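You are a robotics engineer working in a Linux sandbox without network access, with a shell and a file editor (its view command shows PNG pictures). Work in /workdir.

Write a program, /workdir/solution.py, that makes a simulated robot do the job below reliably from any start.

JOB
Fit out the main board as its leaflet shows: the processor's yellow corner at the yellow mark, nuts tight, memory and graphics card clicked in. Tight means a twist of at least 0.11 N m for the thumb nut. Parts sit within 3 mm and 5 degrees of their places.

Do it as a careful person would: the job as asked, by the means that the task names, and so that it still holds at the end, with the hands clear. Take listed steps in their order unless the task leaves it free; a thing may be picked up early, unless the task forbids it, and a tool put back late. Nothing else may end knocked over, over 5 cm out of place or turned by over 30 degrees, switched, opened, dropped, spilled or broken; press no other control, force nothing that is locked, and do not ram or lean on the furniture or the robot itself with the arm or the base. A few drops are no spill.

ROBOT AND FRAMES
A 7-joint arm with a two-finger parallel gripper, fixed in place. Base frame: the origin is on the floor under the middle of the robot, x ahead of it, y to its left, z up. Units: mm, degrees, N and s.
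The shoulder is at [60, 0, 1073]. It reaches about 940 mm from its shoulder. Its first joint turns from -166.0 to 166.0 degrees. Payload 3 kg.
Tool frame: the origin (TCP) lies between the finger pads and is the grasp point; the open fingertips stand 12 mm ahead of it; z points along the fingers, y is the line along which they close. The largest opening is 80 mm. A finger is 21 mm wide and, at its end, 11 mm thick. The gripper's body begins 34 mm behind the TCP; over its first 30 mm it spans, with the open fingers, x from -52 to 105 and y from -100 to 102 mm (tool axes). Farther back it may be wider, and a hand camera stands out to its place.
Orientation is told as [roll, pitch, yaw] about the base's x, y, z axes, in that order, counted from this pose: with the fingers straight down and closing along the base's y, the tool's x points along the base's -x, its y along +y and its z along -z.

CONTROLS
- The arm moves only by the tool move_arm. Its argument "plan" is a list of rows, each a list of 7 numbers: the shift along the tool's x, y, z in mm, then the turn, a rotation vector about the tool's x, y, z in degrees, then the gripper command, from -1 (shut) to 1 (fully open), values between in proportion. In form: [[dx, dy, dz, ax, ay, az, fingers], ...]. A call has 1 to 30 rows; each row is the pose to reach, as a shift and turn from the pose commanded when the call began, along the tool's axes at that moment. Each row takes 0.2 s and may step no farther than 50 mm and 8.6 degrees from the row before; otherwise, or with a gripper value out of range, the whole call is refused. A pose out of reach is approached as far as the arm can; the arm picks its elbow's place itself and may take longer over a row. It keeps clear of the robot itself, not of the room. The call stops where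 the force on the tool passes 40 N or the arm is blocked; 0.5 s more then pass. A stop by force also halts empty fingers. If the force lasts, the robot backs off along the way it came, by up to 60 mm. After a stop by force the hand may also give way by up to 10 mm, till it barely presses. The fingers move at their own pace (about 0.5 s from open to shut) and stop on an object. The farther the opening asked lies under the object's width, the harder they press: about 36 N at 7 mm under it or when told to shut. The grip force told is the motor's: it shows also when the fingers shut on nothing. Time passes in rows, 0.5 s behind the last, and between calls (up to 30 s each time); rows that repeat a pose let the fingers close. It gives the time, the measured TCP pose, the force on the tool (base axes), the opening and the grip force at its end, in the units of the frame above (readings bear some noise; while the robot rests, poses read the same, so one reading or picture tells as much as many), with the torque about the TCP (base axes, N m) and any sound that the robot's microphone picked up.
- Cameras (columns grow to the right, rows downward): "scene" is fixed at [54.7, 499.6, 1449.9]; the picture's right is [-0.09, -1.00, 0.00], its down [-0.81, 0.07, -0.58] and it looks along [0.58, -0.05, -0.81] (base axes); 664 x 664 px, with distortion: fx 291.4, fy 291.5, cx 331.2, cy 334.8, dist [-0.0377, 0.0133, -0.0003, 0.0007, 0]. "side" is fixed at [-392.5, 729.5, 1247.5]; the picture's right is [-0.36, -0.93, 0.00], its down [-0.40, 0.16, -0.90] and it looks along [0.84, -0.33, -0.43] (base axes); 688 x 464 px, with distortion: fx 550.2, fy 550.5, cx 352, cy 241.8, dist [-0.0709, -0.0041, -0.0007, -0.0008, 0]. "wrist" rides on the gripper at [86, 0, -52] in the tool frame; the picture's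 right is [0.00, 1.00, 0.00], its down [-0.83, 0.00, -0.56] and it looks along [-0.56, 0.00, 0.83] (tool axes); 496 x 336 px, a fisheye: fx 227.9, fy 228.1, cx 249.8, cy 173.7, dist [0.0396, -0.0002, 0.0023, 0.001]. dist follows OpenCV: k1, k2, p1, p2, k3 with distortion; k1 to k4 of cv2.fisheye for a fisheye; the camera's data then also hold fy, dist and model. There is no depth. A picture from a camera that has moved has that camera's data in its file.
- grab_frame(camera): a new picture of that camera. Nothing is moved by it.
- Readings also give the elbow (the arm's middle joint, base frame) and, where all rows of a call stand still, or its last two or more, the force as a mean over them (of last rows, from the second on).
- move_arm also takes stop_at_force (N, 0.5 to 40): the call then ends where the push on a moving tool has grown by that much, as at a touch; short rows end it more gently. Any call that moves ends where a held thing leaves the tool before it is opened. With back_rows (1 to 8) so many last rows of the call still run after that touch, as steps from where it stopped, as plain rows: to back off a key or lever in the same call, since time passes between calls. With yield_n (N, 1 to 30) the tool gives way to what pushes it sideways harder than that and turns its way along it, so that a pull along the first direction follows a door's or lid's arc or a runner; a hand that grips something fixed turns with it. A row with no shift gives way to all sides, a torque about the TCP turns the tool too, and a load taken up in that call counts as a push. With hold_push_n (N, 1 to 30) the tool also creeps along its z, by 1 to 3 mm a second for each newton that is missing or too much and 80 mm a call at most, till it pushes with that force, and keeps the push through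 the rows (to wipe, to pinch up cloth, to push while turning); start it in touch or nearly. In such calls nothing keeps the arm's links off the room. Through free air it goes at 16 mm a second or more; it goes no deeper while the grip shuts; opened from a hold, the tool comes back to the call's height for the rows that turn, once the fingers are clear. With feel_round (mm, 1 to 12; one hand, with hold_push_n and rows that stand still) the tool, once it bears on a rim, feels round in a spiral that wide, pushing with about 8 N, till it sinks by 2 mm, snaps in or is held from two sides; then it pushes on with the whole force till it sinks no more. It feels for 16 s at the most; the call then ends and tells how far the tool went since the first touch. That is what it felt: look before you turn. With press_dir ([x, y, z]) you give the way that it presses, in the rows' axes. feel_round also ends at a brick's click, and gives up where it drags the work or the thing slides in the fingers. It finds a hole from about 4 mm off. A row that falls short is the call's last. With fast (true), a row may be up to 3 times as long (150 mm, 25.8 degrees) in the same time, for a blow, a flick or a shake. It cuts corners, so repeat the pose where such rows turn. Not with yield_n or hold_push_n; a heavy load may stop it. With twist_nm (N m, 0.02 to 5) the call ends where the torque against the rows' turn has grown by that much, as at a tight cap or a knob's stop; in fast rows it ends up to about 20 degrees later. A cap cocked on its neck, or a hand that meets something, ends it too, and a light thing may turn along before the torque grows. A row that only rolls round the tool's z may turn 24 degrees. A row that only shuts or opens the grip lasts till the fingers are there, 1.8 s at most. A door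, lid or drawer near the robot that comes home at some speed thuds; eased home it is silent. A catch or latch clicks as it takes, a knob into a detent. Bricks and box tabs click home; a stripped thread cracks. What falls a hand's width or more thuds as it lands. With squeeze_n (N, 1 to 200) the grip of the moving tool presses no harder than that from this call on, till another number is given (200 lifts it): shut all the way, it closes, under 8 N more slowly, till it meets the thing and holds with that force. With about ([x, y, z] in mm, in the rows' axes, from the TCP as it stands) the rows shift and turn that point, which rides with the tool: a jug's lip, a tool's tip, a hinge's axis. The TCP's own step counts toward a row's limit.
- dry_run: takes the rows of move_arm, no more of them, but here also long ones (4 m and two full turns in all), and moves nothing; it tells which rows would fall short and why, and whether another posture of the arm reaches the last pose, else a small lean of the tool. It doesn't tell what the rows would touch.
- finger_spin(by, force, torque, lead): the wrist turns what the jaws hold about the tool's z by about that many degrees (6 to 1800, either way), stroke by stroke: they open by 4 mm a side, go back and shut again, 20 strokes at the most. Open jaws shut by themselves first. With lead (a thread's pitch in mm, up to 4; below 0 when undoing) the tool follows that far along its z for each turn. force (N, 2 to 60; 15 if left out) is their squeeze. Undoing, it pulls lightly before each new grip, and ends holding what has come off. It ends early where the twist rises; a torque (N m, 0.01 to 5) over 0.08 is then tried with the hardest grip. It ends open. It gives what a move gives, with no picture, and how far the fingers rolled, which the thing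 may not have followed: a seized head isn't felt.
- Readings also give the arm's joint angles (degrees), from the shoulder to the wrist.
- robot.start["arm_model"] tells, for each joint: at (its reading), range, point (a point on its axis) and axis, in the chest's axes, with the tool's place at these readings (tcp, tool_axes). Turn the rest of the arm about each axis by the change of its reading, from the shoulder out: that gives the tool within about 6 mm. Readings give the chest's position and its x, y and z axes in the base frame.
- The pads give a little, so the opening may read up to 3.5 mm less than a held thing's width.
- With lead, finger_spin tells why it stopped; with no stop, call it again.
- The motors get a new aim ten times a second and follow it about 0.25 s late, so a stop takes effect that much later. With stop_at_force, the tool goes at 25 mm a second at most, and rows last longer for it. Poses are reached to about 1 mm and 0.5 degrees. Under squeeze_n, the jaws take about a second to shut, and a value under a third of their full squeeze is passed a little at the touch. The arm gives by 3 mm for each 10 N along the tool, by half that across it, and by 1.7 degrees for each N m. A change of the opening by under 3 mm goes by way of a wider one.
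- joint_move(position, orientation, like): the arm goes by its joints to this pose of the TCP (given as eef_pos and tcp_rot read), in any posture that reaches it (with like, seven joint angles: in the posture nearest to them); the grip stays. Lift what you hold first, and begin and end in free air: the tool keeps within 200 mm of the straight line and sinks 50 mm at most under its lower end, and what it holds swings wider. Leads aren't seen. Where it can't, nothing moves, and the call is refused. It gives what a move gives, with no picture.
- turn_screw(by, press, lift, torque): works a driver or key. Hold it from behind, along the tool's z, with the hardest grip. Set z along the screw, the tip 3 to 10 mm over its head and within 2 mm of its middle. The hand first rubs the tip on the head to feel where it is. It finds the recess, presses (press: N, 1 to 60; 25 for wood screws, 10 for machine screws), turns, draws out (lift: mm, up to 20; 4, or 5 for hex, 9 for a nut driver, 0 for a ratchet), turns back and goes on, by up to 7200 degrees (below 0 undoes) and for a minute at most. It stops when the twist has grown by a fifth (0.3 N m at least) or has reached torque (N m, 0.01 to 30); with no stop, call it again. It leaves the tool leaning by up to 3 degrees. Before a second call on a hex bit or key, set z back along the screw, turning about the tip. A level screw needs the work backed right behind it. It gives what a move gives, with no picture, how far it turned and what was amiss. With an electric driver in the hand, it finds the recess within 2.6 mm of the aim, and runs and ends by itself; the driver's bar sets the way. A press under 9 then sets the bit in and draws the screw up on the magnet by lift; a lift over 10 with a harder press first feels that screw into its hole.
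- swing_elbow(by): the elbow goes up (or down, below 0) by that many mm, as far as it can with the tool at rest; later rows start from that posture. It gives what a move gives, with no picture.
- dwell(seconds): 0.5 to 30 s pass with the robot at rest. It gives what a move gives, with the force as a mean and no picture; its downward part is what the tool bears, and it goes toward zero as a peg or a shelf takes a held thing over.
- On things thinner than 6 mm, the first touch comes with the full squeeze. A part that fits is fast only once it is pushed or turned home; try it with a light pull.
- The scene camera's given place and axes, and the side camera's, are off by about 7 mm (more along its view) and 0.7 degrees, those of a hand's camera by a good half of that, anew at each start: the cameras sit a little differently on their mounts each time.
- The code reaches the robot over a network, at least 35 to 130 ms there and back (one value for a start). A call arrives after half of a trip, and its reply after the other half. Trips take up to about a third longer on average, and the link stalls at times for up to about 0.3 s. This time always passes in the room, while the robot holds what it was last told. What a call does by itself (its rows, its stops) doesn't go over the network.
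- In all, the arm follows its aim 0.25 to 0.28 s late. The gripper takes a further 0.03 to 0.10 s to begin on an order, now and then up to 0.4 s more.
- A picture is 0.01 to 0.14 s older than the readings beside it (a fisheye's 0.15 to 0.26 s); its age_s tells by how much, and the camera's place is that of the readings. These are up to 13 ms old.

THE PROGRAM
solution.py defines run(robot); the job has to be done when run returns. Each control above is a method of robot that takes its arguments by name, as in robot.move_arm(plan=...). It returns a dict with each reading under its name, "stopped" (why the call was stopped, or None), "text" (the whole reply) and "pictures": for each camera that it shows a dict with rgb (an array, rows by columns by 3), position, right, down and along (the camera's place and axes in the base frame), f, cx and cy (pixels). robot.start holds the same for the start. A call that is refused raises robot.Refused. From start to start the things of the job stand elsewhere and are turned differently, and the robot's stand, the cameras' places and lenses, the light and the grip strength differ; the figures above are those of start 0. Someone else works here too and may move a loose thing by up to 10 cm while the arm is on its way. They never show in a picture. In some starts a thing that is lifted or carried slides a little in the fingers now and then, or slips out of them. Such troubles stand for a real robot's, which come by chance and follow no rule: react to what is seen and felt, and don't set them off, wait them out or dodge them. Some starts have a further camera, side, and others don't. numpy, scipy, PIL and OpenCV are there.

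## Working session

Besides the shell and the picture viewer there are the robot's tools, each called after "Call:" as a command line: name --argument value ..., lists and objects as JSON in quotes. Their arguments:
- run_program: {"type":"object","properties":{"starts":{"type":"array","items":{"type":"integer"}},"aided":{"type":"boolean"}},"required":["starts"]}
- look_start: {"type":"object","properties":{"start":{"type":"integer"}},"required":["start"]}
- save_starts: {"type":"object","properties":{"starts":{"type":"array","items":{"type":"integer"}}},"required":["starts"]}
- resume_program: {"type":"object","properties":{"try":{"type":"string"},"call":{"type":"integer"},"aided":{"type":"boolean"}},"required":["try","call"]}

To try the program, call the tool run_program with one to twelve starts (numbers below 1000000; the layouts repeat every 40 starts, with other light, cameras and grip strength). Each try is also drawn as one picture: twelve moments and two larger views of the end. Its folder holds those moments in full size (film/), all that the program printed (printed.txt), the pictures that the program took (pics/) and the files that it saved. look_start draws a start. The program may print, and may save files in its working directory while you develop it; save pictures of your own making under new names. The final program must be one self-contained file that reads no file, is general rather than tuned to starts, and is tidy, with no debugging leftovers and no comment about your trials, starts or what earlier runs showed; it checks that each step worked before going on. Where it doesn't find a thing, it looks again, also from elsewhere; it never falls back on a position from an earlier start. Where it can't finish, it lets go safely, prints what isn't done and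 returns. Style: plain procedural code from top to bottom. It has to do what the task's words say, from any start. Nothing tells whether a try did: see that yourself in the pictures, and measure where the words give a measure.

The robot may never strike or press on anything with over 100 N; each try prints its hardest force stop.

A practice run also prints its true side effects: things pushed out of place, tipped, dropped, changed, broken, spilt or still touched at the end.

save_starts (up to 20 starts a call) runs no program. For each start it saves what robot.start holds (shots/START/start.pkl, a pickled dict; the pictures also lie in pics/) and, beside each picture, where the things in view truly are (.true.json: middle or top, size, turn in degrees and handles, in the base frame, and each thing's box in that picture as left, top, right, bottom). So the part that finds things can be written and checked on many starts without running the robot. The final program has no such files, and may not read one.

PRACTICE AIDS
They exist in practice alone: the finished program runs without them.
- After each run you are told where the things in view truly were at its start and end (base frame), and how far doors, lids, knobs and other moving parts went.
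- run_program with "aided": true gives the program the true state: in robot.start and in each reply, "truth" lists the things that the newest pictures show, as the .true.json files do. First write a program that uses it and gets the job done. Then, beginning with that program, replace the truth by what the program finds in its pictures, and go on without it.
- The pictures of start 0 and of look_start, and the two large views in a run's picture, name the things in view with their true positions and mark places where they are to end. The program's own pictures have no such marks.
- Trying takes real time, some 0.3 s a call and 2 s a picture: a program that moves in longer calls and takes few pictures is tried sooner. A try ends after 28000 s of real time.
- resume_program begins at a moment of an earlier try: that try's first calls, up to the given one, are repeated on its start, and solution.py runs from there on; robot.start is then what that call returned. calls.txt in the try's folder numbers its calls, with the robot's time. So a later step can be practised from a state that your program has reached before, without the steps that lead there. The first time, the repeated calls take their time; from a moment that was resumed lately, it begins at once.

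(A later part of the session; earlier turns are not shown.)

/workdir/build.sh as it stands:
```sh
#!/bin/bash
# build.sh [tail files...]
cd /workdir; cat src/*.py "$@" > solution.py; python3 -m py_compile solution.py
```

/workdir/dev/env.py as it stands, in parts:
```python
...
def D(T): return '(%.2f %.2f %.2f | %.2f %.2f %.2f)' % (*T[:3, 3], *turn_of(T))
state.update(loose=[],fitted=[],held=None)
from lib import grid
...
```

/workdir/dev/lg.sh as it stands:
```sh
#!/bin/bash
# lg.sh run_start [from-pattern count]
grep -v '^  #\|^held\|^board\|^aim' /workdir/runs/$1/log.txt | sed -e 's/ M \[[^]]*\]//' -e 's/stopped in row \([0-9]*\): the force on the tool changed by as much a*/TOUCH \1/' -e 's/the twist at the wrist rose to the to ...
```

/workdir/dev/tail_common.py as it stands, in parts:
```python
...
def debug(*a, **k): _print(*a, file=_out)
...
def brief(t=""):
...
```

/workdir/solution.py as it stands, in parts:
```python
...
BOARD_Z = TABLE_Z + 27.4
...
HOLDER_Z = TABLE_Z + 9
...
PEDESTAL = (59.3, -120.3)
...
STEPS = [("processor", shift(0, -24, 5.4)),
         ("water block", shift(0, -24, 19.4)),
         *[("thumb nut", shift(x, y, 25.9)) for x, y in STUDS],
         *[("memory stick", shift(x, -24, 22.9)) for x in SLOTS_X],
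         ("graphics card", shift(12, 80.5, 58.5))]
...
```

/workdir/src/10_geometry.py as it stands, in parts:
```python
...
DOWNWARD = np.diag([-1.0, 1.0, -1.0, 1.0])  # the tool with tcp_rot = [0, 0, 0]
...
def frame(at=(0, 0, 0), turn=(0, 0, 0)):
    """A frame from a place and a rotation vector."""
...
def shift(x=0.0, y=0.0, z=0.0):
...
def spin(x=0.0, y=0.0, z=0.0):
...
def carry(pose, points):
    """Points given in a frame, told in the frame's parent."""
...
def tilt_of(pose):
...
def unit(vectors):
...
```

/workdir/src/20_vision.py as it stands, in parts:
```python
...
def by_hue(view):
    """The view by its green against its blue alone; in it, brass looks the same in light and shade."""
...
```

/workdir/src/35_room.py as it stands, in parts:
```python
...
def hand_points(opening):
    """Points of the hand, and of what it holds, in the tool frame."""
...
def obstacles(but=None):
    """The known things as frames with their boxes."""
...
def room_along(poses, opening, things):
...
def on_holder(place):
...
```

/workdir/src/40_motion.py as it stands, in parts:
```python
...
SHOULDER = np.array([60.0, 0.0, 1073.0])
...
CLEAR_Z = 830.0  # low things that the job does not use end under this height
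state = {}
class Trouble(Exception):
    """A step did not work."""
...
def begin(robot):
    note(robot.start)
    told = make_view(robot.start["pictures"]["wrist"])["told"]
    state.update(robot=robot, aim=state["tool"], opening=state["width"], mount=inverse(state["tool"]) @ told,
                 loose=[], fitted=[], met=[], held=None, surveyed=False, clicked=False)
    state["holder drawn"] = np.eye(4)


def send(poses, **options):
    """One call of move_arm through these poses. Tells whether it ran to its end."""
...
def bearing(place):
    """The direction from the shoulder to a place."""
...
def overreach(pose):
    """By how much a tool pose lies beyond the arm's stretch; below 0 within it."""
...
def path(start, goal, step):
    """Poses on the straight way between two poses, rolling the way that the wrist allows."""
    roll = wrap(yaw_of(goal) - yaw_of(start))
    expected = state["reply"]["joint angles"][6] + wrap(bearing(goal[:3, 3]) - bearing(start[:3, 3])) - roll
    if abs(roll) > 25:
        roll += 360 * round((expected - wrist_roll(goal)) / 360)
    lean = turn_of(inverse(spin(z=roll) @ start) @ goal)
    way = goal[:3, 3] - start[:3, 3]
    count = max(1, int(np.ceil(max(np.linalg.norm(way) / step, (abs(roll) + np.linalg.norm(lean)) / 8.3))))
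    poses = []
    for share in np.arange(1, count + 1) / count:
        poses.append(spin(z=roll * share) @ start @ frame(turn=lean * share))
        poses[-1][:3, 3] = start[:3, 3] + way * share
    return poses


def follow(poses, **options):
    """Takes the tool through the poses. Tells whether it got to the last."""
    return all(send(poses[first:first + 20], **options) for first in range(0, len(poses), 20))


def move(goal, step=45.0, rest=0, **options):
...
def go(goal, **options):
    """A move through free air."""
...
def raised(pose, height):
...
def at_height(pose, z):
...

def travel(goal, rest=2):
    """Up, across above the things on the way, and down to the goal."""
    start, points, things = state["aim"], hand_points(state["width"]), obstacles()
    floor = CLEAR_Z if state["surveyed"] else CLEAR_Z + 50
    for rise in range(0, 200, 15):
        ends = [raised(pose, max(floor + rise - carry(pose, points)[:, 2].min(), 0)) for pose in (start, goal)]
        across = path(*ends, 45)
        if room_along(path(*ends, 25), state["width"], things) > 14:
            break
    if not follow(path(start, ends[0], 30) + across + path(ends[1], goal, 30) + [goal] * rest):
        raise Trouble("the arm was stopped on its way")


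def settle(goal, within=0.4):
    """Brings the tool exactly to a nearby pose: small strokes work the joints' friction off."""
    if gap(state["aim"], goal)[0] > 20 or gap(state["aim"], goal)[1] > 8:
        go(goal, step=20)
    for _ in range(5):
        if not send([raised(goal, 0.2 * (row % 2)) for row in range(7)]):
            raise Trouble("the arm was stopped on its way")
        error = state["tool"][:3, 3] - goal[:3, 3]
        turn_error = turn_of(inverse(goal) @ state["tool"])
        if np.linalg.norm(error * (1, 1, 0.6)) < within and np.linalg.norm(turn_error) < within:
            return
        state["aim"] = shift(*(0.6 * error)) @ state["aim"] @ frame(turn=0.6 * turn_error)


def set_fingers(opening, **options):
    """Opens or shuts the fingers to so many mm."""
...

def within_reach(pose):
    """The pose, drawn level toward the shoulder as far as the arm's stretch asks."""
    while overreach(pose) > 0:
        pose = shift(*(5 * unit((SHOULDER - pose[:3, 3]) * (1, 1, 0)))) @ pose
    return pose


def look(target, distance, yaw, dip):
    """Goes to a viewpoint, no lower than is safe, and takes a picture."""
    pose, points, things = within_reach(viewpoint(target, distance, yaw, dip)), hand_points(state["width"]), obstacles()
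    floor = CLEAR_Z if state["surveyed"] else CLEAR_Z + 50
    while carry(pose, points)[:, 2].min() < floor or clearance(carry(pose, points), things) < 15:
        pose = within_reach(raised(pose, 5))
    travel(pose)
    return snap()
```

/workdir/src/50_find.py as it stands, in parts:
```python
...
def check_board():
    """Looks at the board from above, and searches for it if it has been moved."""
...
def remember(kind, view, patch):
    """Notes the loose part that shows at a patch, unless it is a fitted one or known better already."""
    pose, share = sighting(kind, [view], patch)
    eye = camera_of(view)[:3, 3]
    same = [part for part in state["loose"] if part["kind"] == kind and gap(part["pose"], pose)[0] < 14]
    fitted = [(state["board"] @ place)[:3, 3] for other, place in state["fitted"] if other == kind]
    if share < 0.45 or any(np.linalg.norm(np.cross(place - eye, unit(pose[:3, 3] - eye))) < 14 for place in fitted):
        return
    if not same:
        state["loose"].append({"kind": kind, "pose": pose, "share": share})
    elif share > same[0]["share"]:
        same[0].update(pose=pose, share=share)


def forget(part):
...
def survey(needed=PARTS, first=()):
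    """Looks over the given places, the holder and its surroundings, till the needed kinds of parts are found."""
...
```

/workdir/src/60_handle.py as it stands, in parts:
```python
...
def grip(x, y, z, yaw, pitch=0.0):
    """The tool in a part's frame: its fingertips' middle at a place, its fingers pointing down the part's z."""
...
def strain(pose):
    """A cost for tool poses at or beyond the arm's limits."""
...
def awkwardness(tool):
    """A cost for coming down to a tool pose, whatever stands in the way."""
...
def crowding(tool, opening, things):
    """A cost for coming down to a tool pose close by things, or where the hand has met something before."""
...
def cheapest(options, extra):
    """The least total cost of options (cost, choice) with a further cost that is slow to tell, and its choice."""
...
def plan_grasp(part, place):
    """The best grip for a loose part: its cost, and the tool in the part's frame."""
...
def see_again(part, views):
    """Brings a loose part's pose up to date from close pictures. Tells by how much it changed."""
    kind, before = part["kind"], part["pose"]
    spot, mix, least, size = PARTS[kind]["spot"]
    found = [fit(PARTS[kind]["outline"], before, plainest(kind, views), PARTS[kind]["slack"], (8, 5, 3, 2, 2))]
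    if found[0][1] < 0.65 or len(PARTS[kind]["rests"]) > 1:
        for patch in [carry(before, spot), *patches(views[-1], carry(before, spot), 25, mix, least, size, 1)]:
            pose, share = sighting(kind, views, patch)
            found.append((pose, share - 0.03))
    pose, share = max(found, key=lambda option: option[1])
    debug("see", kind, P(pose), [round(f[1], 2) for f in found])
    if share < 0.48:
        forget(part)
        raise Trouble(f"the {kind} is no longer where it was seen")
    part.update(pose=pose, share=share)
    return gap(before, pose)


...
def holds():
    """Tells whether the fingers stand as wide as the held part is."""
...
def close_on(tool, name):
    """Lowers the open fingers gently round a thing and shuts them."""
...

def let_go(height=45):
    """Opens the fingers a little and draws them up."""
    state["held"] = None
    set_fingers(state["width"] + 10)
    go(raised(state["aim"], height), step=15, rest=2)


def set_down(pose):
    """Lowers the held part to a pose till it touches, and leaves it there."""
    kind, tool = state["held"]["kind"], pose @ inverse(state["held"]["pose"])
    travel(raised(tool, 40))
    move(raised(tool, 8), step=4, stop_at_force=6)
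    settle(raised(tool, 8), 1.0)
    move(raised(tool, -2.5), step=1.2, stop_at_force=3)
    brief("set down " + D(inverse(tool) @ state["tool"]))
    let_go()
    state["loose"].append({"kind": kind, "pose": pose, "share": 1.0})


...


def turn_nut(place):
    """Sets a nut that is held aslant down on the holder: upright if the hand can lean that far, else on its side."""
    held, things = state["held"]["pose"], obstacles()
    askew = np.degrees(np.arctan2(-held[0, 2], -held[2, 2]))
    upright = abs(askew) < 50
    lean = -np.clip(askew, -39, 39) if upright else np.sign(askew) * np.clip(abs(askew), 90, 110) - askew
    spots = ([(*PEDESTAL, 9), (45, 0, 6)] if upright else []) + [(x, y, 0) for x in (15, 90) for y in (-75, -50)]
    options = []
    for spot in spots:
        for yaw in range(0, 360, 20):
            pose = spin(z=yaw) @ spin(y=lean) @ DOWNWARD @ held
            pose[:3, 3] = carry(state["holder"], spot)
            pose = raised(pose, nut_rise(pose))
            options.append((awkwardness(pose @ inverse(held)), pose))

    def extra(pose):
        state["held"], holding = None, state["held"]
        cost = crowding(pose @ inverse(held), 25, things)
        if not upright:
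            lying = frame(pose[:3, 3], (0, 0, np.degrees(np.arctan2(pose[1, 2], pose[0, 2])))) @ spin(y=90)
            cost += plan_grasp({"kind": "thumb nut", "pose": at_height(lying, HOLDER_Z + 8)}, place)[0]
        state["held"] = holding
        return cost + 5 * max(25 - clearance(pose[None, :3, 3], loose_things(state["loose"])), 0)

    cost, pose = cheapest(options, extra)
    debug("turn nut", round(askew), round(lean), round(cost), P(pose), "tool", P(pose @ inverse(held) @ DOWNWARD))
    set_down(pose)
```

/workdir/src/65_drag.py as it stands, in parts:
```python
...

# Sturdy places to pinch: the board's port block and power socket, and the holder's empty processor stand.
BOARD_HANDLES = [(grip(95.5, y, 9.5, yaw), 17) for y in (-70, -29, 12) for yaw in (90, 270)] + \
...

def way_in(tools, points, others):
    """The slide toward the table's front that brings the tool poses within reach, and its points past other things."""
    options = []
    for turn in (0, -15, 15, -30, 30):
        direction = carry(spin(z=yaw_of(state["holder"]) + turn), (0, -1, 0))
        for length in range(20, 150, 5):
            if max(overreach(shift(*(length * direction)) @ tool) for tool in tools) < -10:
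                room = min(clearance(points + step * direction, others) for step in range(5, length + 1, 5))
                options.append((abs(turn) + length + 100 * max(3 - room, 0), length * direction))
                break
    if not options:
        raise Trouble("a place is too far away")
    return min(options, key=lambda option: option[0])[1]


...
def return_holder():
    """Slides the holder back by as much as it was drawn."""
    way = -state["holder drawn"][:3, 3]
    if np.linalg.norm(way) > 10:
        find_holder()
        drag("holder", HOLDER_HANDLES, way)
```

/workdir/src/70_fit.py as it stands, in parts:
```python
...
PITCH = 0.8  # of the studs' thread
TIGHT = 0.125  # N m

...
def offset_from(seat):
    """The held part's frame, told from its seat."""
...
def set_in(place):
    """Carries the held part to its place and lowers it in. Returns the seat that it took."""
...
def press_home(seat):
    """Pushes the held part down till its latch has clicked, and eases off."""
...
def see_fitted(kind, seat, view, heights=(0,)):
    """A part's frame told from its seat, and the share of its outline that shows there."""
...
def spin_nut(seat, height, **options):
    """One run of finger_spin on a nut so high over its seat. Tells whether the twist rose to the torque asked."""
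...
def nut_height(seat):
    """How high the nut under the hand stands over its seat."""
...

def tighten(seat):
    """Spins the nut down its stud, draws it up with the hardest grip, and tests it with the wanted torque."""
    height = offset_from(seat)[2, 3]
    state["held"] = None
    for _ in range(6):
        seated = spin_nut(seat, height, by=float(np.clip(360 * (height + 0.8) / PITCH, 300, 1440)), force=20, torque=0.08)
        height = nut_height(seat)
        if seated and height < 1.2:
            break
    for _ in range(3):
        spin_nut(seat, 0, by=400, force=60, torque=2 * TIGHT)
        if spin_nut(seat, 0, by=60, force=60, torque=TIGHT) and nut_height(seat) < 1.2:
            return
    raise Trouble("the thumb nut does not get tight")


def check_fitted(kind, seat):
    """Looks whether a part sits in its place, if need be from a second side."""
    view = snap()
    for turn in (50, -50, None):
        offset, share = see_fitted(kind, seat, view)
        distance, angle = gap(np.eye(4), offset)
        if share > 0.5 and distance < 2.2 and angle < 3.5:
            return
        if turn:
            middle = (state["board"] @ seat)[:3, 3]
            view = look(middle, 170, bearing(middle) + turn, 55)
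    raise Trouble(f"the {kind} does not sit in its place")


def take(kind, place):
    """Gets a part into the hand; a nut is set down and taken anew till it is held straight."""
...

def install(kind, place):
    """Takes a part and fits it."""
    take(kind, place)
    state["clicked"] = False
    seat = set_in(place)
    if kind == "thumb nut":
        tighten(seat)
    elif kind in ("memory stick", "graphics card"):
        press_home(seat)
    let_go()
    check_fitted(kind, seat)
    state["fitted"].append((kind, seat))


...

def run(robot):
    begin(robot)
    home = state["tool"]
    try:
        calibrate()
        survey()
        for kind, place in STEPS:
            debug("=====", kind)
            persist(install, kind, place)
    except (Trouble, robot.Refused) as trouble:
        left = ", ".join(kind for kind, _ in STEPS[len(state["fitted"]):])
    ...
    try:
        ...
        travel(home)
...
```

```bash
cd /workdir && python3 - <<'EOF'
def sub(path, old, new):
    s=open(path).read(); assert old in s, (path, old); open(path,'w').write(s.replace(old,new))
def between(path, start, end, new):
    s=open(path).read(); a=s.index(start); b=s.index(end,a) if end else len(s); open(path,'w').write(s[:a]+new+s[b:])

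# ---- travel keeps its middle within reach
between('src/40_motion.py','def travel(','def settle(','''def within_reach(pose):
    """The pose, drawn level toward the shoulder as far as the arm's stretch asks."""
    while overreach(pose) > 0:
        pose = shift(*(2 * unit((SHOULDER - pose[:3, 3]) * (1, 1, 0)))) @ pose
    return pose


def travel(goal, rest=2):
    """Up, across above the things on the way, and down to the goal."""
    start, points, things = state["aim"], hand_points(state["width"]), obstacles()
    floor = CLEAR_Z if state["surveyed"] else CLEAR_Z + 50
    for rise in range(0, 200, 15):
        ends = [raised(pose, max(floor + rise - carry(pose, points)[:, 2].min(), 0)) for pose in (start, goal)]
        across = [within_reach(pose) for pose in path(*ends, 28)[:-1]] + ends[1:]
        if room_along(across, state["width"], things) > 14:
            break
    if not follow(path(start, ends[0], 30) + across + path(ends[1], goal, 30) + [goal] * rest):
        raise Trouble("the arm was stopped on its way")


''')
s=open('src/40_motion.py').read(); a=s.rindex('def within_reach(pose):'); b=s.index('def look(')
open('src/40_motion.py','w').write(s[:a]+s[b:])
sub('src/40_motion.py','loose=[], fitted=[], met=[], held=None,','loose=[], fitted=[], met=[], empty=[], held=None, placed=None,')

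# ---- false sightings
sub('src/50_find.py','''    """Notes the loose part that shows at a patch, unless it is a fitted one or known better already."""''',
 '''    """Notes the loose part that shows at a patch, unless it is a fitted one, a known mistake or known better."""''')
sub('src/50_find.py','''    if share < 0.45 or any(np.linalg.norm(np.cross(place - eye, unit(pose[:3, 3] - eye))) < 14 for place in fitted):
        return
''','''    mistaken = [place for other, place in state["empty"] if other == kind]
    sight = unit(pose[:3, 3] - eye)
    if share < 0.5 or any(np.linalg.norm(np.cross(place - eye, sight)) < 12 for place in fitted + mistaken):
        return
''')
sub('src/60_handle.py','''    if share < 0.48:
        forget(part)
''','''    if share < 0.52:
        forget(part)
        if share < 0.42 and len(views) == 1:
            state["empty"].append((kind, before[:3, 3]))
''')

# ---- a released nut settles
sub('src/60_handle.py','''    state["loose"].append({"kind": kind, "pose": pose, "share": 1.0})
''','''    state["loose"].append({"kind": kind, "pose": settled_nut(pose) if kind == "thumb nut" else pose, "share": 1.0})
''')
sub('src/60_handle.py','''def set_down(pose):''','''def nut_rise(pose):
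    """How high a nut's middle lies over its lowest point."""
    return max(radius * np.hypot(*pose[:2, 2]) - z * pose[2, 2] for z, radius in ((-13, 5), (1, 7.9), (13, 7.9)))


def settled_nut(pose):
    """The pose in which a nut comes to rest when it is let go."""
    heading = np.degrees(np.arctan2(pose[1, 2], pose[0, 2]))
    rest = frame(pose[:3, 3], (0, 0, heading)) @ spin(y=0 if tilt_of(pose) < 20 else 90 if tilt_of(pose) < 140 else 180)
    return raised(rest, nut_rise(rest) - nut_rise(pose))


def set_down(pose):''')
between('src/60_handle.py','''def nut_rise(pose):
    """How high a nut's middle lies over its lowest point."""
    return max(radius * np.hypot(*pose[:2, 2]) - z * pose[2, 2] for z, radius in ((-13, 5), (1, 7.9), (13, 7.9)))


def turn_nut''','def turn_nut','')
sub('src/60_handle.py','''            lying = frame(pose[:3, 3], (0, 0, np.degrees(np.arctan2(pose[1, 2], pose[0, 2])))) @ spin(y=90)
            cost += plan_grasp({"kind": "thumb nut", "pose": at_height(lying, HOLDER_Z + 8)}, place)[0]
''','''            cost += plan_grasp({"kind": "thumb nut", "pose": settled_nut(pose)}, place)[0]
''')

# ---- dragging
between('src/65_drag.py','# Sturdy places','def way_in','''# Sturdy places to pinch, with their widths and the fingers' opening: the board's port block and power socket,
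# and the holder's empty processor stand.
BOARD_HANDLES = [*[(grip(95.5, y, 9.5, yaw), 17, 26) for y in (-70, -29, 12) for yaw in (90, 270)],
                 *[(grip(-94.5, y, 4, yaw), 11, 16.5) for y in (-55, -30) for yaw in (90, 270)]]
HOLDER_HANDLES = [(grip(*PEDESTAL, 2.5, yaw), 30, 39) for yaw in (0, 90, 180, 270)]


def drag(name, handles, way):
    """Pinches the board or the holder and slides it over the table, with all that lies on it."""
    things, options = obstacles(), []
    for holding, width, opening in handles:
        tool = state[name] @ holding
        options.append((awkwardness(tool) + strain(shift(*way) @ tool), (tool, width, opening)))
    cost, (tool, width, opening) = cheapest(options, lambda handle: crowding(handle[0], handle[2], things))
    debug("drag", name, way, width, round(cost))
    if cost > 150:
        raise Trouble(f"the {name} cannot be reached")
    set_fingers(opening)
    travel(raised(tool, 45))
    close_on(tool, name)
    start = state["tool"][:3, 3]
    arrived = abs(state["width"] + 1 - width) < 3 and move(shift(*way) @ state["aim"], step=5, rest=2, stop_at_force=25)
    brief("dragged")
    moved = shift(*((state["tool"][:3, 3] - start) * (1, 1, 0)))
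    if name == "holder":
        for part in state["loose"]:
            part["pose"] = moved @ part["pose"] if on_holder(part["pose"][:3, 3]) else part["pose"]
        state["holder drawn"] = moved @ state["holder drawn"]
    state[name] = moved @ state[name]
    let_go(opening)
    if not arrived:
        state["met"].append(tool)
        raise Trouble(f"the {name} did not slide")


''')
between('src/60_handle.py','def let_go(','def nut_rise','''def let_go(opening=None):
    """Opens the fingers a little and draws them up."""
    state["held"] = None
    set_fingers(opening or state["width"] + 10)
    go(raised(state["aim"], 45), step=15, rest=2)


''')
sub('src/65_drag.py','if np.linalg.norm(way) > 10:','if np.linalg.norm(way) > 15:')

# ---- tightening, retries
between('src/70_fit.py','def tighten(seat):','def check_fitted','''def tighten(seat, height):
    """Spins the nut down its stud, draws it up with the hardest grip, and tests its twist."""
    state["held"] = None
    for _ in range(6):
        seated = spin_nut(seat, height, by=float(np.clip(360 * (height + 0.8) / PITCH, 300, 1200)), force=20, torque=0.08)
        height = nut_height(seat)
        if seated and height < 1.2:
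            break
    for reserve in (0.02, 0.015, 0.01, 0.005):
        spin_nut(seat, 0, by=400, force=60, torque=2 * TIGHT)
        if spin_nut(seat, 0, by=60, force=60, torque=TIGHT + reserve) and nut_height(seat) < 1.2:
            return
    raise Trouble("the thumb nut does not get tight")


''')
sub('src/70_fit.py','TIGHT = 0.125','TIGHT = 0.11')
between('src/70_fit.py','def install(','def run(','''def resume(kind):
    """Looks at a part that has been let go at its seat. Tells whether it could be finished there."""
    seat, state["placed"] = state["placed"], None
    middle = (state["board"] @ seat)[:3, 3]
    offset, share = see_fitted(kind, seat, look(middle, 150, bearing(middle) + 30, 50), (0, 3, 6, 9))
    if share > 0.5 and kind == "thumb nut":
        state["placed"] = seat
        set_fingers(24)
        travel(frame(middle + (0, 0, 60), (0, 0, bearing(middle) + 45)) @ DOWNWARD)
        tighten(seat, offset[2, 3])
        return True
    if share > 0.5:
        state["loose"].append({"kind": kind, "pose": state["board"] @ seat @ offset, "share": 1.0})
    return False


def install(kind, place):
    """Takes a part and fits it."""
    if state["placed"] is None or not resume(kind):
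        take(kind, place)
        state["clicked"] = False
        seat = set_in(place)
        if kind in ("memory stick", "graphics card"):
            press_home(seat)
        state["placed"] = seat
        if kind == "thumb nut":
            tighten(seat, offset_from(seat)[2, 3])
    let_go()
    check_fitted(kind, state["placed"])
    state["fitted"].append((kind, state["placed"]))
    state["placed"] = None


# ---------------------------------------------------------------- the job

def recover():
    """After a trouble: frees the hand, rises, and looks where the things are now."""
    where, lost = state["tool"][:3, 3], state["held"] is not None and not holds()
    if lost:
        state.update(held=None, empty=[])
    if not state["held"]:
        set_fingers(max(state["opening"], state["width"] + 5))
    move(raised(state["aim"], max(CLEAR_Z + 20 - where[2], 0)), step=8)
    check_board()
    if not state["held"] and state["placed"] is None and len(state["fitted"]) < len(STEPS):
        set_fingers(80)
        survey([STEPS[len(state["fitted"])][0]], [np.r_[where[:2], BOARD_Z]] if lost else [])


def persist(action, *arguments):
    """Does a step, and tries again after a trouble."""
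    for attempt in range(7):
        try:
            if attempt:
                recover()
            return action(*arguments)
        except Trouble as trouble:
            debug("TROUBLE", trouble)
            brief()
            last = trouble
    raise last


''')
EOF
./build.sh dev/tail_common.py && python3 /tmp/tn.py 2 26 | cut -c1-170; sed -i 's/^state.update(loose=\[\],fitted=\[\],held=None)/state.update(loose=[],fitted=[],held=None,met=[],empty=[],placed=None)/' dev/env.py; grep -n 'def within_reach' src/*.py
```

```text
== layout 2
 nut (362.00 509.00 753.00 | yaw 60.00 tilt 180.00) r 592 cost 122 lean in nut 160 tool (361.03 505.37 756.34 | yaw 75.00 tilt 20.00) pitch -20 t 0.4
turn nut -160 50 181 (502.56 540.32 760.87 | yaw 134.76 tilt 110.00) tool (501.14 541.51 765.55 | yaw 140.00 tilt 50.00)
 nut (502.56 540.32 757.00 | yaw -40.00 tilt 90.00) r 698 cost 128 lean in nut 90 tool (507.92 535.82 764.00 | yaw 140.00 tilt 0.00) pitch 0 t 2.2
turn nut -90 0 109 (502.56 540.32 756.90 | yaw 140.00 tilt 90.00) tool (497.20 544.82 763.90 | yaw -40.00 tilt 0.00)
 nut (502.56 540.32 757.00 | yaw 140.00 tilt 90.00) r 698 cost 89 lean in nut 42 tool (494.07 547.45 767.41 | yaw 140.00 tilt 48.00) pitch 48 t 4.9
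turn nut 42 -39 33 (448.65 530.94 771.24 | yaw 80.00 tilt 3.00) tool (446.94 521.27 782.86 | yaw 80.00 tilt 39.00)
 nut (448.65 530.94 771.24 | yaw -0.00 tilt 0.00) r 658 cost 0 lean in nut 0 tool (448.65 530.94 789.24 | yaw 75.00 tilt 0.00) pitch 0 t 5.5
== layout 26
 nut (349.00 799.00 753.00 | yaw 72.00 tilt 0.00) r 850 cost 139 lean in nut 20 tool (346.95 795.84 770.34 | yaw 57.00 tilt 20.00) pitch -20 t 0.5
turn nut 20 -20 10 (369.65 524.93 771.00 | yaw 95.00 tilt 0.00) tool (368.99 521.22 788.34 | yaw 80.00 tilt 20.00)
 nut (369.65 524.93 771.00 | yaw -0.00 tilt 0.00) r 609 cost 0 lean in nut 0 tool (369.65 524.93 789.00 | yaw 75.00 tilt 0.00) pitch 0 t 0.6
src/40_motion.py:102:def within_reach(pose):
```

```bash
cd /workdir && python3 - <<'EOF'
s=open('src/40_motion.py').read()
old='''    """Takes the tool through the poses. Tells whether it got to the last."""
    return all(send(poses[first:first + 20], **options) for first in range(0, len(poses), 20))
'''
new='''    """Takes the tool through the poses. Tells whether it got to the last."""
    rows = [row for before, pose in zip([state["aim"], *poses], poses) for row in path(before, pose, 48)]
    return all(send(rows[first:first + 24], **options) for first in range(0, len(rows), 24))
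'''
assert old in s; s=s.replace(old,new)
s=s.replace('(abs(roll) + np.linalg.norm(lean)) / 8.3))))','(abs(roll) + np.linalg.norm(lean)) / 8.3) - 0.01)))')
open('src/40_motion.py','w').write(s)
EOF
./build.sh dev/tail_common.py; sed -n '/^def path/,/^def follow/p' src/40_motion.py
```

```text
def path(start, goal, step):
    """Poses on the straight way between two poses, rolling the way that the wrist allows."""
    roll = wrap(yaw_of(goal) - yaw_of(start))
    expected = state["reply"]["joint angles"][6] + wrap(bearing(goal[:3, 3]) - bearing(start[:3, 3])) - roll
    if abs(roll) > 25:
        roll += 360 * round((expected - wrist_roll(goal)) / 360)
    lean = turn_of(inverse(spin(z=roll) @ start) @ goal)
    way = goal[:3, 3] - start[:3, 3]
    count = max(1, int(np.ceil(max(np.linalg.norm(way) / step, (abs(roll) + np.linalg.norm(lean)) / 8.3) - 0.01)))
    poses = []
    for share in np.arange(1, count + 1) / count:
        poses.append(spin(z=roll * share) @ start @ frame(turn=lean * share))
        poses[-1][:3, 3] = start[:3, 3] + way * share
    return poses


def follow(poses, **options):
```

Call:
run_program --starts '[6,35,26,16,42,3,4,5,7,8,11,33]'

```text
start 6: the program ran to its end; ended at 1805 s after 531 calls; force stops 0; side effects: none; picture: runs/020_start6/film.png
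truly, at the start (base frame, mm): main board middle [627.0, 443.0, 765.0], turned 43.0 degrees; processor middle [280.0, 549.0, 760.0], turned -49.0 degrees; water block middle [433.0, 573.0, 758.0], turned 141.0 degrees; thumb nut middle [185.0, 624.0, 762.0], turned 128.0 degrees; thumb nut middle [195.0, 527.0, 753.0], turned -157.0 degrees; thumb nut middle [260.0, 629.0, 762.0], turned -141.0 degrees; thumb nut middle [304.0, 649.0, 762.0], turned 160.0 degrees; memory stick middle [265.0, 744.0, 769.0], turned -49.0 degrees; memory stick middle [297.0, 706.0, 769.0], turned -49.0 degrees; graphics card middle [421.0, 750.0, 805.0], turned -49.0 degrees
truly, at the end (base frame, mm): main board middle [612.0, 430.0, 765.0], turned 42.0 degrees; processor middle [629.0, 412.0, 773.0], turned 42.0 degrees; water block middle [629.0, 412.0, 787.0], turned 42.0 degrees; thumb nut middle [683.0, 409.0, 794.0], turned 28.0 degrees; thumb nut middle [631.0, 467.0, 794.0], turned 125.0 degrees; thumb nut middle [626.0, 357.0, 794.0], turned 149.0 degrees; thumb nut middle [573.0, 415.0, 794.0], turned -5.0 degrees; memory stick middle [680.0, 459.0, 790.0], turned 42.0 degrees; memory stick middle [578.0, 366.0, 790.0], turned 42.0 degrees; graphics card middle [566.0, 496.0, 826.0], turned 43.0 degrees
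END real 1775 cpu 139 {'grab_frame': (111, 208), 'move_arm': (400, 732), 'finger_spin': (20, 645)} fitted 9

start 35: the program ran to its end; ended at 1777 s after 552 calls; force stops 1, the hardest at 40 N; side effects: mb gpu is still touched; picture: runs/020_start35/film.png
truly, at the start (base frame, mm): main board middle [579.0, 548.0, 765.0], turned 39.0 degrees; processor middle [299.0, 596.0, 760.0], turned -45.0 degrees; water block middle [429.0, 674.0, 762.0], turned 149.0 degrees; thumb nut middle [190.0, 811.0, 753.0], turned 129.0 degrees; thumb nut middle [123.0, 713.0, 753.0], turned -79.0 degrees; thumb nut middle [237.0, 590.0, 753.0], turned 43.0 degrees; thumb nut middle [279.0, 654.0, 762.0], turned 145.0 degrees; memory stick middle [268.0, 790.0, 769.0], turned -45.0 degrees; memory stick middle [304.0, 754.0, 769.0], turned -45.0 degrees; graphics card middle [424.0, 807.0, 805.0], turned -45.0 degrees; keycap middle [626.0, 269.0, 746.0], turned -50.0 degrees; keycap middle [665.0, 308.0, 746.0], turned -39.0 degrees; keycap middle [663.0, 232.0, 746.0], turned -42.0 degrees; keycap middle [702.0, 271.0, 746.0], turned -45.0 degrees; keycap middle [704.0, 346.0, 746.0], turned -50.0 degrees
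truly, at the end (base frame, mm): main board middle [548.0, 517.0, 765.0], turned 38.0 degrees; processor middle [563.0, 498.0, 773.0], turned 39.0 degrees; water block middle [563.0, 497.0, 787.0], turned -141.0 degrees; thumb nut middle [508.0, 504.0, 794.0], turned 40.0 degrees; thumb nut middle [617.0, 491.0, 794.0], turned -177.0 degrees; thumb nut middle [569.0, 553.0, 794.0], turned -7.0 degrees; thumb nut middle [556.0, 443.0, 794.0], turned 88.0 degrees; memory stick middle [617.0, 541.0, 790.0], turned 38.0 degrees; memory stick middle [509.0, 455.0, 790.0], turned 38.0 degrees; graphics card middle [352.0, 718.0, 832.0], turned -45.0 degrees; parts holder middle [263.0, 643.0, 759.0], turned -46.0 degrees; glue stick middle [396.0, 983.0, 788.0], turned -45.0 degrees; leaflet middle [683.0, 826.0, 873.0], turned -54.0 degrees; cotton bud pot middle [453.0, 1061.0, 787.0], turned -45.0 degrees; arcade stick case middle [73.0, 936.0, 786.0], turned -45.0 degrees
Stopped: the graphics card did not click in. Not fitted: graphics card.
Not tidied up: the arm was stopped on its way.
END real 1697 cpu 83 {'grab_frame': (107, 192), 'move_arm': (425, 812), 'finger_spin': (20, 548)} fitted 8

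start 26: the program ran to its end; ended at 1365 s after 404 calls; force stops 0; side effects: none; picture: runs/020_start26/film.png
truly, at the start (base frame, mm): main board middle [641.0, 488.0, 765.0], turned -149.0 degrees; processor middle [370.0, 525.0, 760.0], turned -45.0 degrees; water block middle [444.0, 621.0, 767.0], turned -45.0 degrees; thumb nut middle [349.0, 799.0, 753.0], turned 72.0 degrees; thumb nut middle [271.0, 730.0, 753.0], turned 172.0 degrees; thumb nut middle [288.0, 555.0, 762.0], turned -85.0 degrees; thumb nut middle [252.0, 563.0, 753.0], turned -45.0 degrees; memory stick middle [339.0, 719.0, 769.0], turned -45.0 degrees; memory stick middle [374.0, 684.0, 769.0], turned -45.0 degrees; graphics card middle [494.0, 737.0, 805.0], turned -45.0 degrees
truly, at the end (base frame, mm): main board middle [604.0, 460.0, 765.0], turned -145.0 degrees; processor middle [590.0, 480.0, 773.0], turned -145.0 degrees; water block middle [590.0, 481.0, 787.0], turned 35.0 degrees; thumb nut middle [302.0, 778.0, 748.0], turned 48.0 degrees; thumb nut middle [600.0, 534.0, 794.0], turned 80.0 degrees; thumb nut middle [536.0, 489.0, 794.0], turned -149.0 degrees; thumb nut middle [581.0, 425.0, 794.0], turned -163.0 degrees; memory stick middle [340.0, 718.0, 769.0], turned -45.0 degrees; memory stick middle [374.0, 684.0, 769.0], turned -45.0 degrees; graphics card middle [494.0, 737.0, 805.0], turned -45.0 degrees
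Stopped: the thumb nut cannot be reached where it lies. Not fitted: thumb nut, memory stick, memory stick, graphics card.
END real 1399 cpu 198 {'grab_frame': (105, 209), 'move_arm': (284, 522), 'finger_spin': (15, 394)} fitted 5

start 16: the program ran to its end; ended at 1797 s after 523 calls; force stops 0; side effects: none; picture: runs/020_start16/film.png
truly, at the start (base frame, mm): main board middle [717.0, 459.0, 765.0], turned -119.0 degrees; processor middle [444.0, 517.0, 760.0], turned -43.0 degrees; water block middle [550.0, 619.0, 766.0], turned 137.0 degrees; thumb nut middle [307.0, 772.0, 753.0], turned 125.0 degrees; thumb nut middle [325.0, 580.0, 762.0], turned 37.0 degrees; thumb nut middle [416.0, 586.0, 762.0], turned -134.0 degrees; thumb nut middle [368.0, 511.0, 748.0], turned 138.0 degrees; memory stick middle [405.0, 709.0, 769.0], turned -43.0 degrees; memory stick middle [442.0, 676.0, 769.0], turned -43.0 degrees; graphics card middle [560.0, 734.0, 805.0], turned -43.0 degrees
truly, at the end (base frame, mm): main board middle [664.0, 403.0, 765.0], turned -120.0 degrees; processor middle [643.0, 415.0, 773.0], turned -120.0 degrees; water block middle [643.0, 415.0, 787.0], turned 60.0 degrees; thumb nut middle [590.0, 400.0, 794.0], turned 40.0 degrees; thumb nut middle [657.0, 362.0, 794.0], turned -19.0 degrees; thumb nut middle [628.0, 468.0, 794.0], turned -170.0 degrees; thumb nut middle [696.0, 429.0, 794.0], turned 147.0 degrees; memory stick middle [608.0, 355.0, 790.0], turned -120.0 degrees; memory stick middle [677.0, 475.0, 790.0], turned -120.0 degrees; graphics card middle [554.0, 721.0, 815.0], turned -43.0 degrees
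Stopped: the graphics card is not seen in the hand. Not fitted: graphics card.
END real 1585 cpu 112 {'grab_frame': (101, 193), 'move_arm': (402, 744), 'finger_spin': (20, 488)} fitted 8

start 42: the program ran to its end; ended at 1888 s after 608 calls; force stops 0; side effects: none; picture: runs/020_start42/film.png
truly, at the start (base frame, mm): main board middle [664.0, 430.0, 765.0], turned 144.0 degrees; processor middle [449.0, 531.0, 760.0], turned -46.0 degrees; water block middle [525.0, 624.0, 767.0], turned -46.0 degrees; thumb nut middle [379.0, 639.0, 762.0], turned 49.0 degrees; thumb nut middle [264.0, 662.0, 753.0], turned 49.0 degrees; thumb nut middle [428.0, 615.0, 762.0], turned -71.0 degrees; thumb nut middle [362.0, 509.0, 753.0], turned -120.0 degrees; memory stick middle [423.0, 725.0, 769.0], turned -46.0 degrees; memory stick middle [457.0, 688.0, 769.0], turned -46.0 degrees; graphics card middle [579.0, 739.0, 805.0], turned -46.0 degrees
truly, at the end (base frame, mm): main board middle [633.0, 405.0, 765.0], turned 150.0 degrees; processor middle [645.0, 426.0, 773.0], turned 150.0 degrees; water block middle [644.0, 426.0, 787.0], turned -30.0 degrees; thumb nut middle [591.0, 412.0, 794.0], turned 2.0 degrees; thumb nut middle [631.0, 479.0, 794.0], turned -59.0 degrees; thumb nut middle [698.0, 440.0, 794.0], turned -136.0 degrees; thumb nut middle [659.0, 373.0, 794.0], turned -151.0 degrees; memory stick middle [585.0, 460.0, 790.0], turned 150.0 degrees; memory stick middle [705.0, 391.0, 790.0], turned 150.0 degrees; graphics card middle [583.0, 341.0, 826.0], turned 150.0 degrees; parts holder middle [427.0, 606.0, 759.0], turned -45.0 degrees; arcade stick case middle [214.0, 865.0, 786.0], turned -45.0 degrees
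Not tidied up: the holder did not slide.
END real 1641 cpu 116 {'grab_frame': (105, 194), 'move_arm': (483, 829), 'finger_spin': (20, 447)} fitted 9

start 3: the program ran to its end; ended at 1426 s after 357 calls; force stops 0; side effects: none; picture: runs/020_start3/film.png
truly, at the start (base frame, mm): main board middle [525.0, 453.0, 765.0], turned 113.0 degrees; processor middle [228.0, 525.0, 760.0], turned -45.0 degrees; water block middle [322.0, 605.0, 766.0], turned -87.0 degrees; thumb nut middle [164.0, 779.0, 753.0], turned -48.0 degrees; thumb nut middle [76.0, 667.0, 753.0], turned -36.0 degrees; thumb nut middle [150.0, 549.0, 762.0], turned -167.0 degrees; thumb nut middle [186.0, 556.0, 762.0], turned -45.0 degrees; memory stick middle [198.0, 719.0, 769.0], turned -45.0 degrees; memory stick middle [233.0, 684.0, 769.0], turned -45.0 degrees; graphics card middle [353.0, 737.0, 805.0], turned -45.0 degrees; parts holder middle [271.0, 653.0, 759.0], turned -45.0 degrees; keycap middle [556.0, 198.0, 746.0], turned -50.0 degrees; keycap middle [595.0, 237.0, 746.0], turned -39.0 degrees
truly, at the end (base frame, mm): main board middle [524.0, 452.0, 765.0], turned 113.0 degrees; processor middle [546.0, 462.0, 773.0], turned 113.0 degrees; water block middle [545.0, 462.0, 787.0], turned -67.0 degrees; thumb nut middle [494.0, 482.0, 794.0], turned -123.0 degrees; thumb nut middle [597.0, 442.0, 794.0], turned -140.0 degrees; thumb nut middle [525.0, 411.0, 794.0], turned 98.0 degrees; thumb nut middle [566.0, 513.0, 794.0], turned -64.0 degrees; memory stick middle [518.0, 525.0, 790.0], turned 113.0 degrees; memory stick middle [573.0, 399.0, 790.0], turned 113.0 degrees; graphics card middle [445.0, 430.0, 826.0], turned 114.0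 degrees; parts holder middle [272.0, 654.0, 759.0], turned -45.0 degrees; keycap middle [556.0, 198.0, 746.0], turned -50.0 degrees; keycap middle [595.0, 237.0, 746.0], turned -39.0 degrees
END real 1340 cpu 71 {'grab_frame': (77, 154), 'move_arm': (260, 477), 'finger_spin': (20, 601)} fitted 9

start 4: the program ran to its end; ended at 2128 s after 542 calls; force stops 0; side effects: none; picture: runs/020_start4/film.png
truly, at the start (base frame, mm): main board middle [629.0, 423.0, 765.0], turned 6.0 degrees; processor middle [341.0, 491.0, 760.0], turned -48.0 degrees; water block middle [453.0, 588.0, 766.0], turned 143.0 degrees; thumb nut middle [172.0, 535.0, 753.0], turned 28.0 degrees; thumb nut middle [220.0, 616.0, 762.0], turned -131.0 degrees; thumb nut middle [329.0, 571.0, 762.0], turned 178.0 degrees; thumb nut middle [264.0, 464.0, 753.0], turned -165.0 degrees; memory stick middle [321.0, 685.0, 769.0], turned -48.0 degrees; memory stick middle [354.0, 648.0, 769.0], turned -48.0 degrees; graphics card middle [477.0, 695.0, 805.0], turned -48.0 degrees; parts holder middle [390.0, 615.0, 759.0], turned -48.0 degrees
truly, at the end (base frame, mm): main board middle [626.0, 422.0, 765.0], turned 6.0 degrees; processor middle [629.0, 398.0, 773.0], turned 6.0 degrees; water block middle [629.0, 398.0, 787.0], turned -173.0 degrees; thumb nut middle [672.0, 364.0, 794.0], turned -60.0 degrees; thumb nut middle [663.0, 441.0, 794.0], turned 163.0 degrees; thumb nut middle [586.0, 432.0, 794.0], turned 90.0 degrees; thumb nut middle [594.0, 355.0, 794.0], turned 125.0 degrees; memory stick middle [357.0, 648.0, 768.0], turned 142.0 degrees; memory stick middle [561.0, 390.0, 790.0], turned 6.0 degrees; graphics card middle [477.0, 695.0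, 805.0], turned -48.0 degrees; parts holder middle [390.0, 615.0, 759.0], turned -48.0 degrees
Stopped: no memory stick was found. Not fitted: memory stick, graphics card.
END real 2271 cpu 528 {'grab_frame': (171, 285), 'move_arm': (351, 828), 'finger_spin': (20, 562)} fitted 7

start 5: the program ran to its end; ended at 1787 s after 543 calls; force stops 0; side effects: none; picture: runs/020_start5/film.png
truly, at the start (base frame, mm): main board middle [580.0, 494.0, 765.0], turned 53.0 degrees; processor middle [293.0, 569.0, 760.0], turned -45.0 degrees; water block middle [405.0, 617.0, 762.0], turned 150.0 degrees; thumb nut middle [148.0, 677.0, 762.0], turned 105.0 degrees; thumb nut middle [183.0, 774.0, 753.0], turned -31.0 degrees; thumb nut middle [292.0, 641.0, 762.0], turned -23.0 degrees; thumb nut middle [218.0, 594.0, 762.0], turned 140.0 degrees; memory stick middle [262.0, 763.0, 769.0], turned -45.0 degrees; memory stick middle [297.0, 728.0, 769.0], turned -45.0 degrees; graphics card middle [418.0, 780.0, 805.0], turned -45.0 degrees; keycap middle [626.0, 269.0, 746.0], turned -50.0 degrees; keycap middle [665.0, 308.0, 746.0], turned -39.0 degrees; keycap middle [663.0, 232.0, 746.0], turned -42.0 degrees; keycap middle [702.0, 271.0, 746.0], turned -45.0 degrees; keycap middle [704.0, 346.0, 746.0], turned -50.0 degrees; keycap middle [741.0, 310.0, 746.0], turned -42.0 degrees
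truly, at the end (base frame, mm): main board middle [567.0, 481.0, 765.0], turned 52.0 degrees; processor middle [586.0, 466.0, 773.0], turned 52.0 degrees; water block middle [586.0, 466.0, 787.0], turned -128.0 degrees; thumb nut middle [640.0, 472.0, 794.0], turned 24.0 degrees; thumb nut middle [531.0, 459.0, 794.0], turned -109.0 degrees; thumb nut middle [592.0, 411.0, 794.0], turned -76.0 degrees; thumb nut middle [579.0, 521.0, 794.0], turned 88.0 degrees; memory stick middle [629.0, 520.0, 790.0], turned 52.0 degrees; memory stick middle [543.0, 412.0, 790.0], turned 52.0 degrees; graphics card middle [510.0, 539.0, 826.0], turned 51.0 degrees; parts holder middle [298.0, 665.0, 759.0], turned -45.0 degrees; arcade stick case middle [73.0, 936.0, 786.0], turned -45.0 degrees
Not tidied up: the holder did not slide.
END real 1567 cpu 115 {'grab_frame': (99, 181), 'move_arm': (424, 670), 'finger_spin': (20, 547)} fitted 9

start 7: the program ran to its end; ended at 1605 s after 471 calls; force stops 0; side effects: none; picture: runs/020_start7/film.png
truly, at the start (base frame, mm): main board middle [666.0, 351.0, 765.0], turned -72.0 degrees; processor middle [417.0, 462.0, 760.0], turned -41.0 degrees; water block middle [525.0, 535.0, 762.0], turned 136.0 degrees; thumb nut middle [215.0, 570.0, 753.0], turned -94.0 degrees; thumb nut middle [242.0, 646.0, 753.0], turned -27.0 degrees; thumb nut middle [328.0, 540.0, 762.0], turned -176.0 degrees; thumb nut middle [379.0, 531.0, 762.0], turned -119.0 degrees; memory stick middle [374.0, 653.0, 769.0], turned -41.0 degrees; memory stick middle [411.0, 620.0, 769.0], turned -41.0 degrees; graphics card middle [528.0, 681.0, 805.0], turned -41.0 degrees
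truly, at the end (base frame, mm): main board middle [662.0, 351.0, 765.0], turned -72.0 degrees; processor middle [639.0, 343.0, 773.0], turned -72.0 degrees; water block middle [640.0, 343.0, 787.0], turned 108.0 degrees; thumb nut middle [614.0, 294.0, 794.0], turned 142.0 degrees; thumb nut middle [665.0, 392.0, 794.0], turned -129.0 degrees; thumb nut middle [688.0, 318.0, 794.0], turned 107.0 degrees; thumb nut middle [590.0, 368.0, 794.0], turned -160.0 degrees; memory stick middle [661.0, 277.0, 790.0], turned -72.0 degrees; memory stick middle [618.0, 409.0, 790.0], turned -72.0 degrees; graphics card middle [525.0, 683.0, 805.0], turned -41.0 degrees
Stopped: the graphics card is not seen in the hand. Not fitted: graphics card.
END real 1539 cpu 74 {'grab_frame': (93, 181), 'move_arm': (358, 654), 'finger_spin': (20, 571)} fitted 8

start 8: the program ran to its end; ended at 2016 s after 594 calls; force stops 1, the hardest at 40 N; side effects: mb gpu is still touched; picture: runs/020_start8/film.png
truly, at the start (base frame, mm): main board middle [734.0, -28.0, 765.0], turned 91.0 degrees; processor middle [613.0, 189.0, 760.0], turned -92.0 degrees; water block middle [733.0, 200.0, 767.0], turned -92.0 degrees; thumb nut middle [708.0, 412.0, 753.0], turned -90.0 degrees; thumb nut middle [590.0, 293.0, 762.0], turned 167.0 degrees; thumb nut middle [610.0, 251.0, 762.0], turned 134.0 degrees; thumb nut middle [663.0, 261.0, 762.0], turned -54.0 degrees; memory stick middle [734.0, 343.0, 769.0], turned -92.0 degrees; memory stick middle [732.0, 293.0, 769.0], turned -92.0 degrees; graphics card middle [852.0, 242.0, 805.0], turned -92.0 degrees; parts holder middle [735.0, 245.0, 759.0], turned -92.0 degrees
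truly, at the end (base frame, mm): main board middle [733.0, -26.0, 765.0], turned 91.0 degrees; processor middle [757.0, -26.0, 773.0], turned 91.0 degrees; water block middle [756.0, -26.0, 787.0], turned -89.0 degrees; thumb nut middle [718.0, -66.0, 794.0], turned 142.0 degrees; thumb nut middle [795.0, 14.0, 794.0], turned 78.0 degrees; thumb nut middle [796.0, -64.0, 794.0], turned 69.0 degrees; thumb nut middle [717.0, 12.0, 794.0], turned -116.0 degrees; memory stick middle [756.0, 43.0, 790.0], turned 91.0 degrees; memory stick middle [758.0, -95.0, 790.0], turned 91.0 degrees; graphics card middle [805.0, 232.0, 824.0], turned -93.0 degrees; parts holder middle [683.0, 247.0, 759.0], turned -93.0 degrees; glue stick middle [975.0, 415.0, 788.0], turned -90.0 degrees; leaflet middle [1040.0, 73.0, 873.0], turned -87.0 degrees; cotton bud pot middle [1070.0, 430.0, 787.0], turned -90.0 degrees; arcade stick case middle [713.0, 610.0, 786.0], turned -90.0 degrees; lid middle [1180.0, 435.0, 893.0], turned -90.0 degrees
Stopped: the graphics card does not go in. Not fitted: graphics card.
Not tidied up: the arm was stopped on its way.
END real 2125 cpu 102 {'grab_frame': (116, 197), 'move_arm': (458, 1190), 'finger_spin': (20, 576)} fitted 8

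start 11: the program ran to its end; ended at 1241 s after 342 calls; force stops 0; side effects: none; picture: runs/020_start11/film.png
truly, at the start (base frame, mm): main board middle [687.0, -174.0, 765.0], turned -95.0 degrees; processor middle [533.0, 60.0, 760.0], turned -90.0 degrees; water block middle [637.0, 22.0, 762.0], turned 81.0 degrees; thumb nut middle [566.0, 270.0, 753.0], turned 117.0 degrees; thumb nut middle [502.0, 280.0, 753.0], turned -8.0 degrees; thumb nut middle [547.0, 137.0, 762.0], turned 177.0 degrees; thumb nut middle [478.0, 106.0, 753.0], turned 52.0 degrees; memory stick middle [648.0, 219.0, 769.0], turned -90.0 degrees; memory stick middle [648.0, 169.0, 769.0], turned -90.0 degrees; graphics card middle [771.0, 121.0, 805.0], turned -90.0 degrees; keycap middle [533.0, -403.0, 746.0], turned -95.0 degrees; keycap middle [588.0, -403.0, 746.0], turned -84.0 degrees; keycap middle [533.0, -455.0, 746.0], turned -87.0 degrees; keycap middle [588.0, -455.0, 746.0], turned -90.0 degrees; keycap middle [643.0, -403.0, 746.0], turned -95.0 degrees; keycap middle [643.0, -455.0, 746.0], turned -87.0 degrees
truly, at the end (base frame, mm): main board middle [687.0, -174.0, 765.0], turned -95.0 degrees; processor middle [663.0, -172.0, 773.0], turned -95.0 degrees; water block middle [663.0, -172.0, 787.0], turned 85.0 degrees; thumb nut middle [564.0, 272.0, 748.0], turned 74.0 degrees; thumb nut middle [698.0, -214.0, 794.0], turned -113.0 degrees; thumb nut middle [627.0, -130.0, 794.0], turned 117.0 degrees; thumb nut middle [620.0, -208.0, 794.0], turned -24.0 degrees; memory stick middle [648.0, 219.0, 769.0], turned -90.0 degrees; memory stick middle [648.0, 169.0, 769.0], turned -90.0 degrees; graphics card middle [771.0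, 121.0, 805.0], turned -90.0 degrees; keycap middle [533.0, -403.0, 746.0], turned -95.0 degrees; keycap middle [588.0, -403.0, 746.0], turned -84.0 degrees; keycap middle [533.0, -455.0, 746.0], turned -87.0 degrees; keycap middle [588.0, -455.0, 746.0], turned -90.0 degrees; keycap middle [643.0, -403.0, 746.0], turned -95.0 degrees; keycap middle [643.0, -455.0, 746.0], turned -87.0 degrees
Stopped: the thumb nut cannot be reached where it lies. Not fitted: thumb nut, memory stick, memory stick, graphics card.
END real 1196 cpu 128 {'grab_frame': (86, 173), 'move_arm': (241, 485), 'finger_spin': (15, 368)} fitted 5

start 33: the program ran to its end; ended at 1362 s after 398 calls; force stops 0; side effects: none; picture: runs/020_start33/film.png
truly, at the start (base frame, mm): main board middle [563.0, 262.0, 765.0], turned 1.0 degrees; processor middle [308.0, 386.0, 760.0], turned -47.0 degrees; water block middle [385.0, 479.0, 767.0], turned -47.0 degrees; thumb nut middle [203.0, 462.0, 762.0], turned 62.0 degrees; thumb nut middle [182.0, 575.0, 753.0], turned 45.0 degrees; thumb nut middle [234.0, 433.0, 762.0], turned 48.0 degrees; thumb nut middle [257.0, 459.0, 762.0], turned 51.0 degrees; memory stick middle [283.0, 580.0, 769.0], turned -47.0 degrees; memory stick middle [317.0, 544.0, 769.0], turned -47.0 degrees; graphics card middle [439.0, 593.0, 805.0], turned -47.0 degrees; keycap middle [626.0, 57.0, 746.0], turned -50.0 degrees; keycap middle [665.0, 95.0, 746.0], turned -39.0 degrees; keycap middle [663.0, 20.0, 746.0], turned -42.0 degrees; keycap middle [702.0, 59.0, 746.0], turned -45.0 degrees; keycap middle [704.0, 134.0, 746.0], turned -50.0 degrees; keycap middle [741.0, 98.0, 746.0], turned -42.0 degrees
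truly, at the end (base frame, mm): main board middle [562.0, 262.0, 765.0], turned 1.0 degrees; processor middle [562.0, 238.0, 773.0], turned 0.0 degrees; water block middle [563.0, 238.0, 787.0], turned 0.0 degrees; thumb nut middle [601.0, 277.0, 794.0], turned -12.0 degrees; thumb nut middle [602.0, 199.0, 794.0], turned -75.0 degrees; thumb nut middle [524.0, 199.0, 794.0], turned -29.0 degrees; thumb nut middle [514.0, 295.0, 775.0], turned 21.0 degrees; memory stick middle [283.0, 580.0, 769.0], turned -47.0 degrees; memory stick middle [317.0, 544.0, 769.0], turned -47.0 degrees; graphics card middle [439.0, 593.0, 805.0], turned -47.0 degrees; keycap middle [626.0, 57.0, 746.0], turned -50.0 degrees; keycap middle [665.0, 95.0, 746.0], turned -39.0 degrees; keycap middle [663.0, 20.0, 746.0], turned -42.0 degrees; keycap middle [702.0, 59.0, 746.0], turned -45.0 degrees; keycap middle [704.0, 134.0, 746.0], turned -50.0 degrees; keycap middle [741.0, 98.0, 746.0], turned -42.0 degrees
Stopped: the thumb nut is no longer where it was seen. Not fitted: thumb nut, memory stick, memory stick, graphics card.
END real 1328 cpu 180 {'grab_frame': (119, 230), 'move_arm': (264, 520), 'finger_spin': (15, 321)} fitted 5
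```

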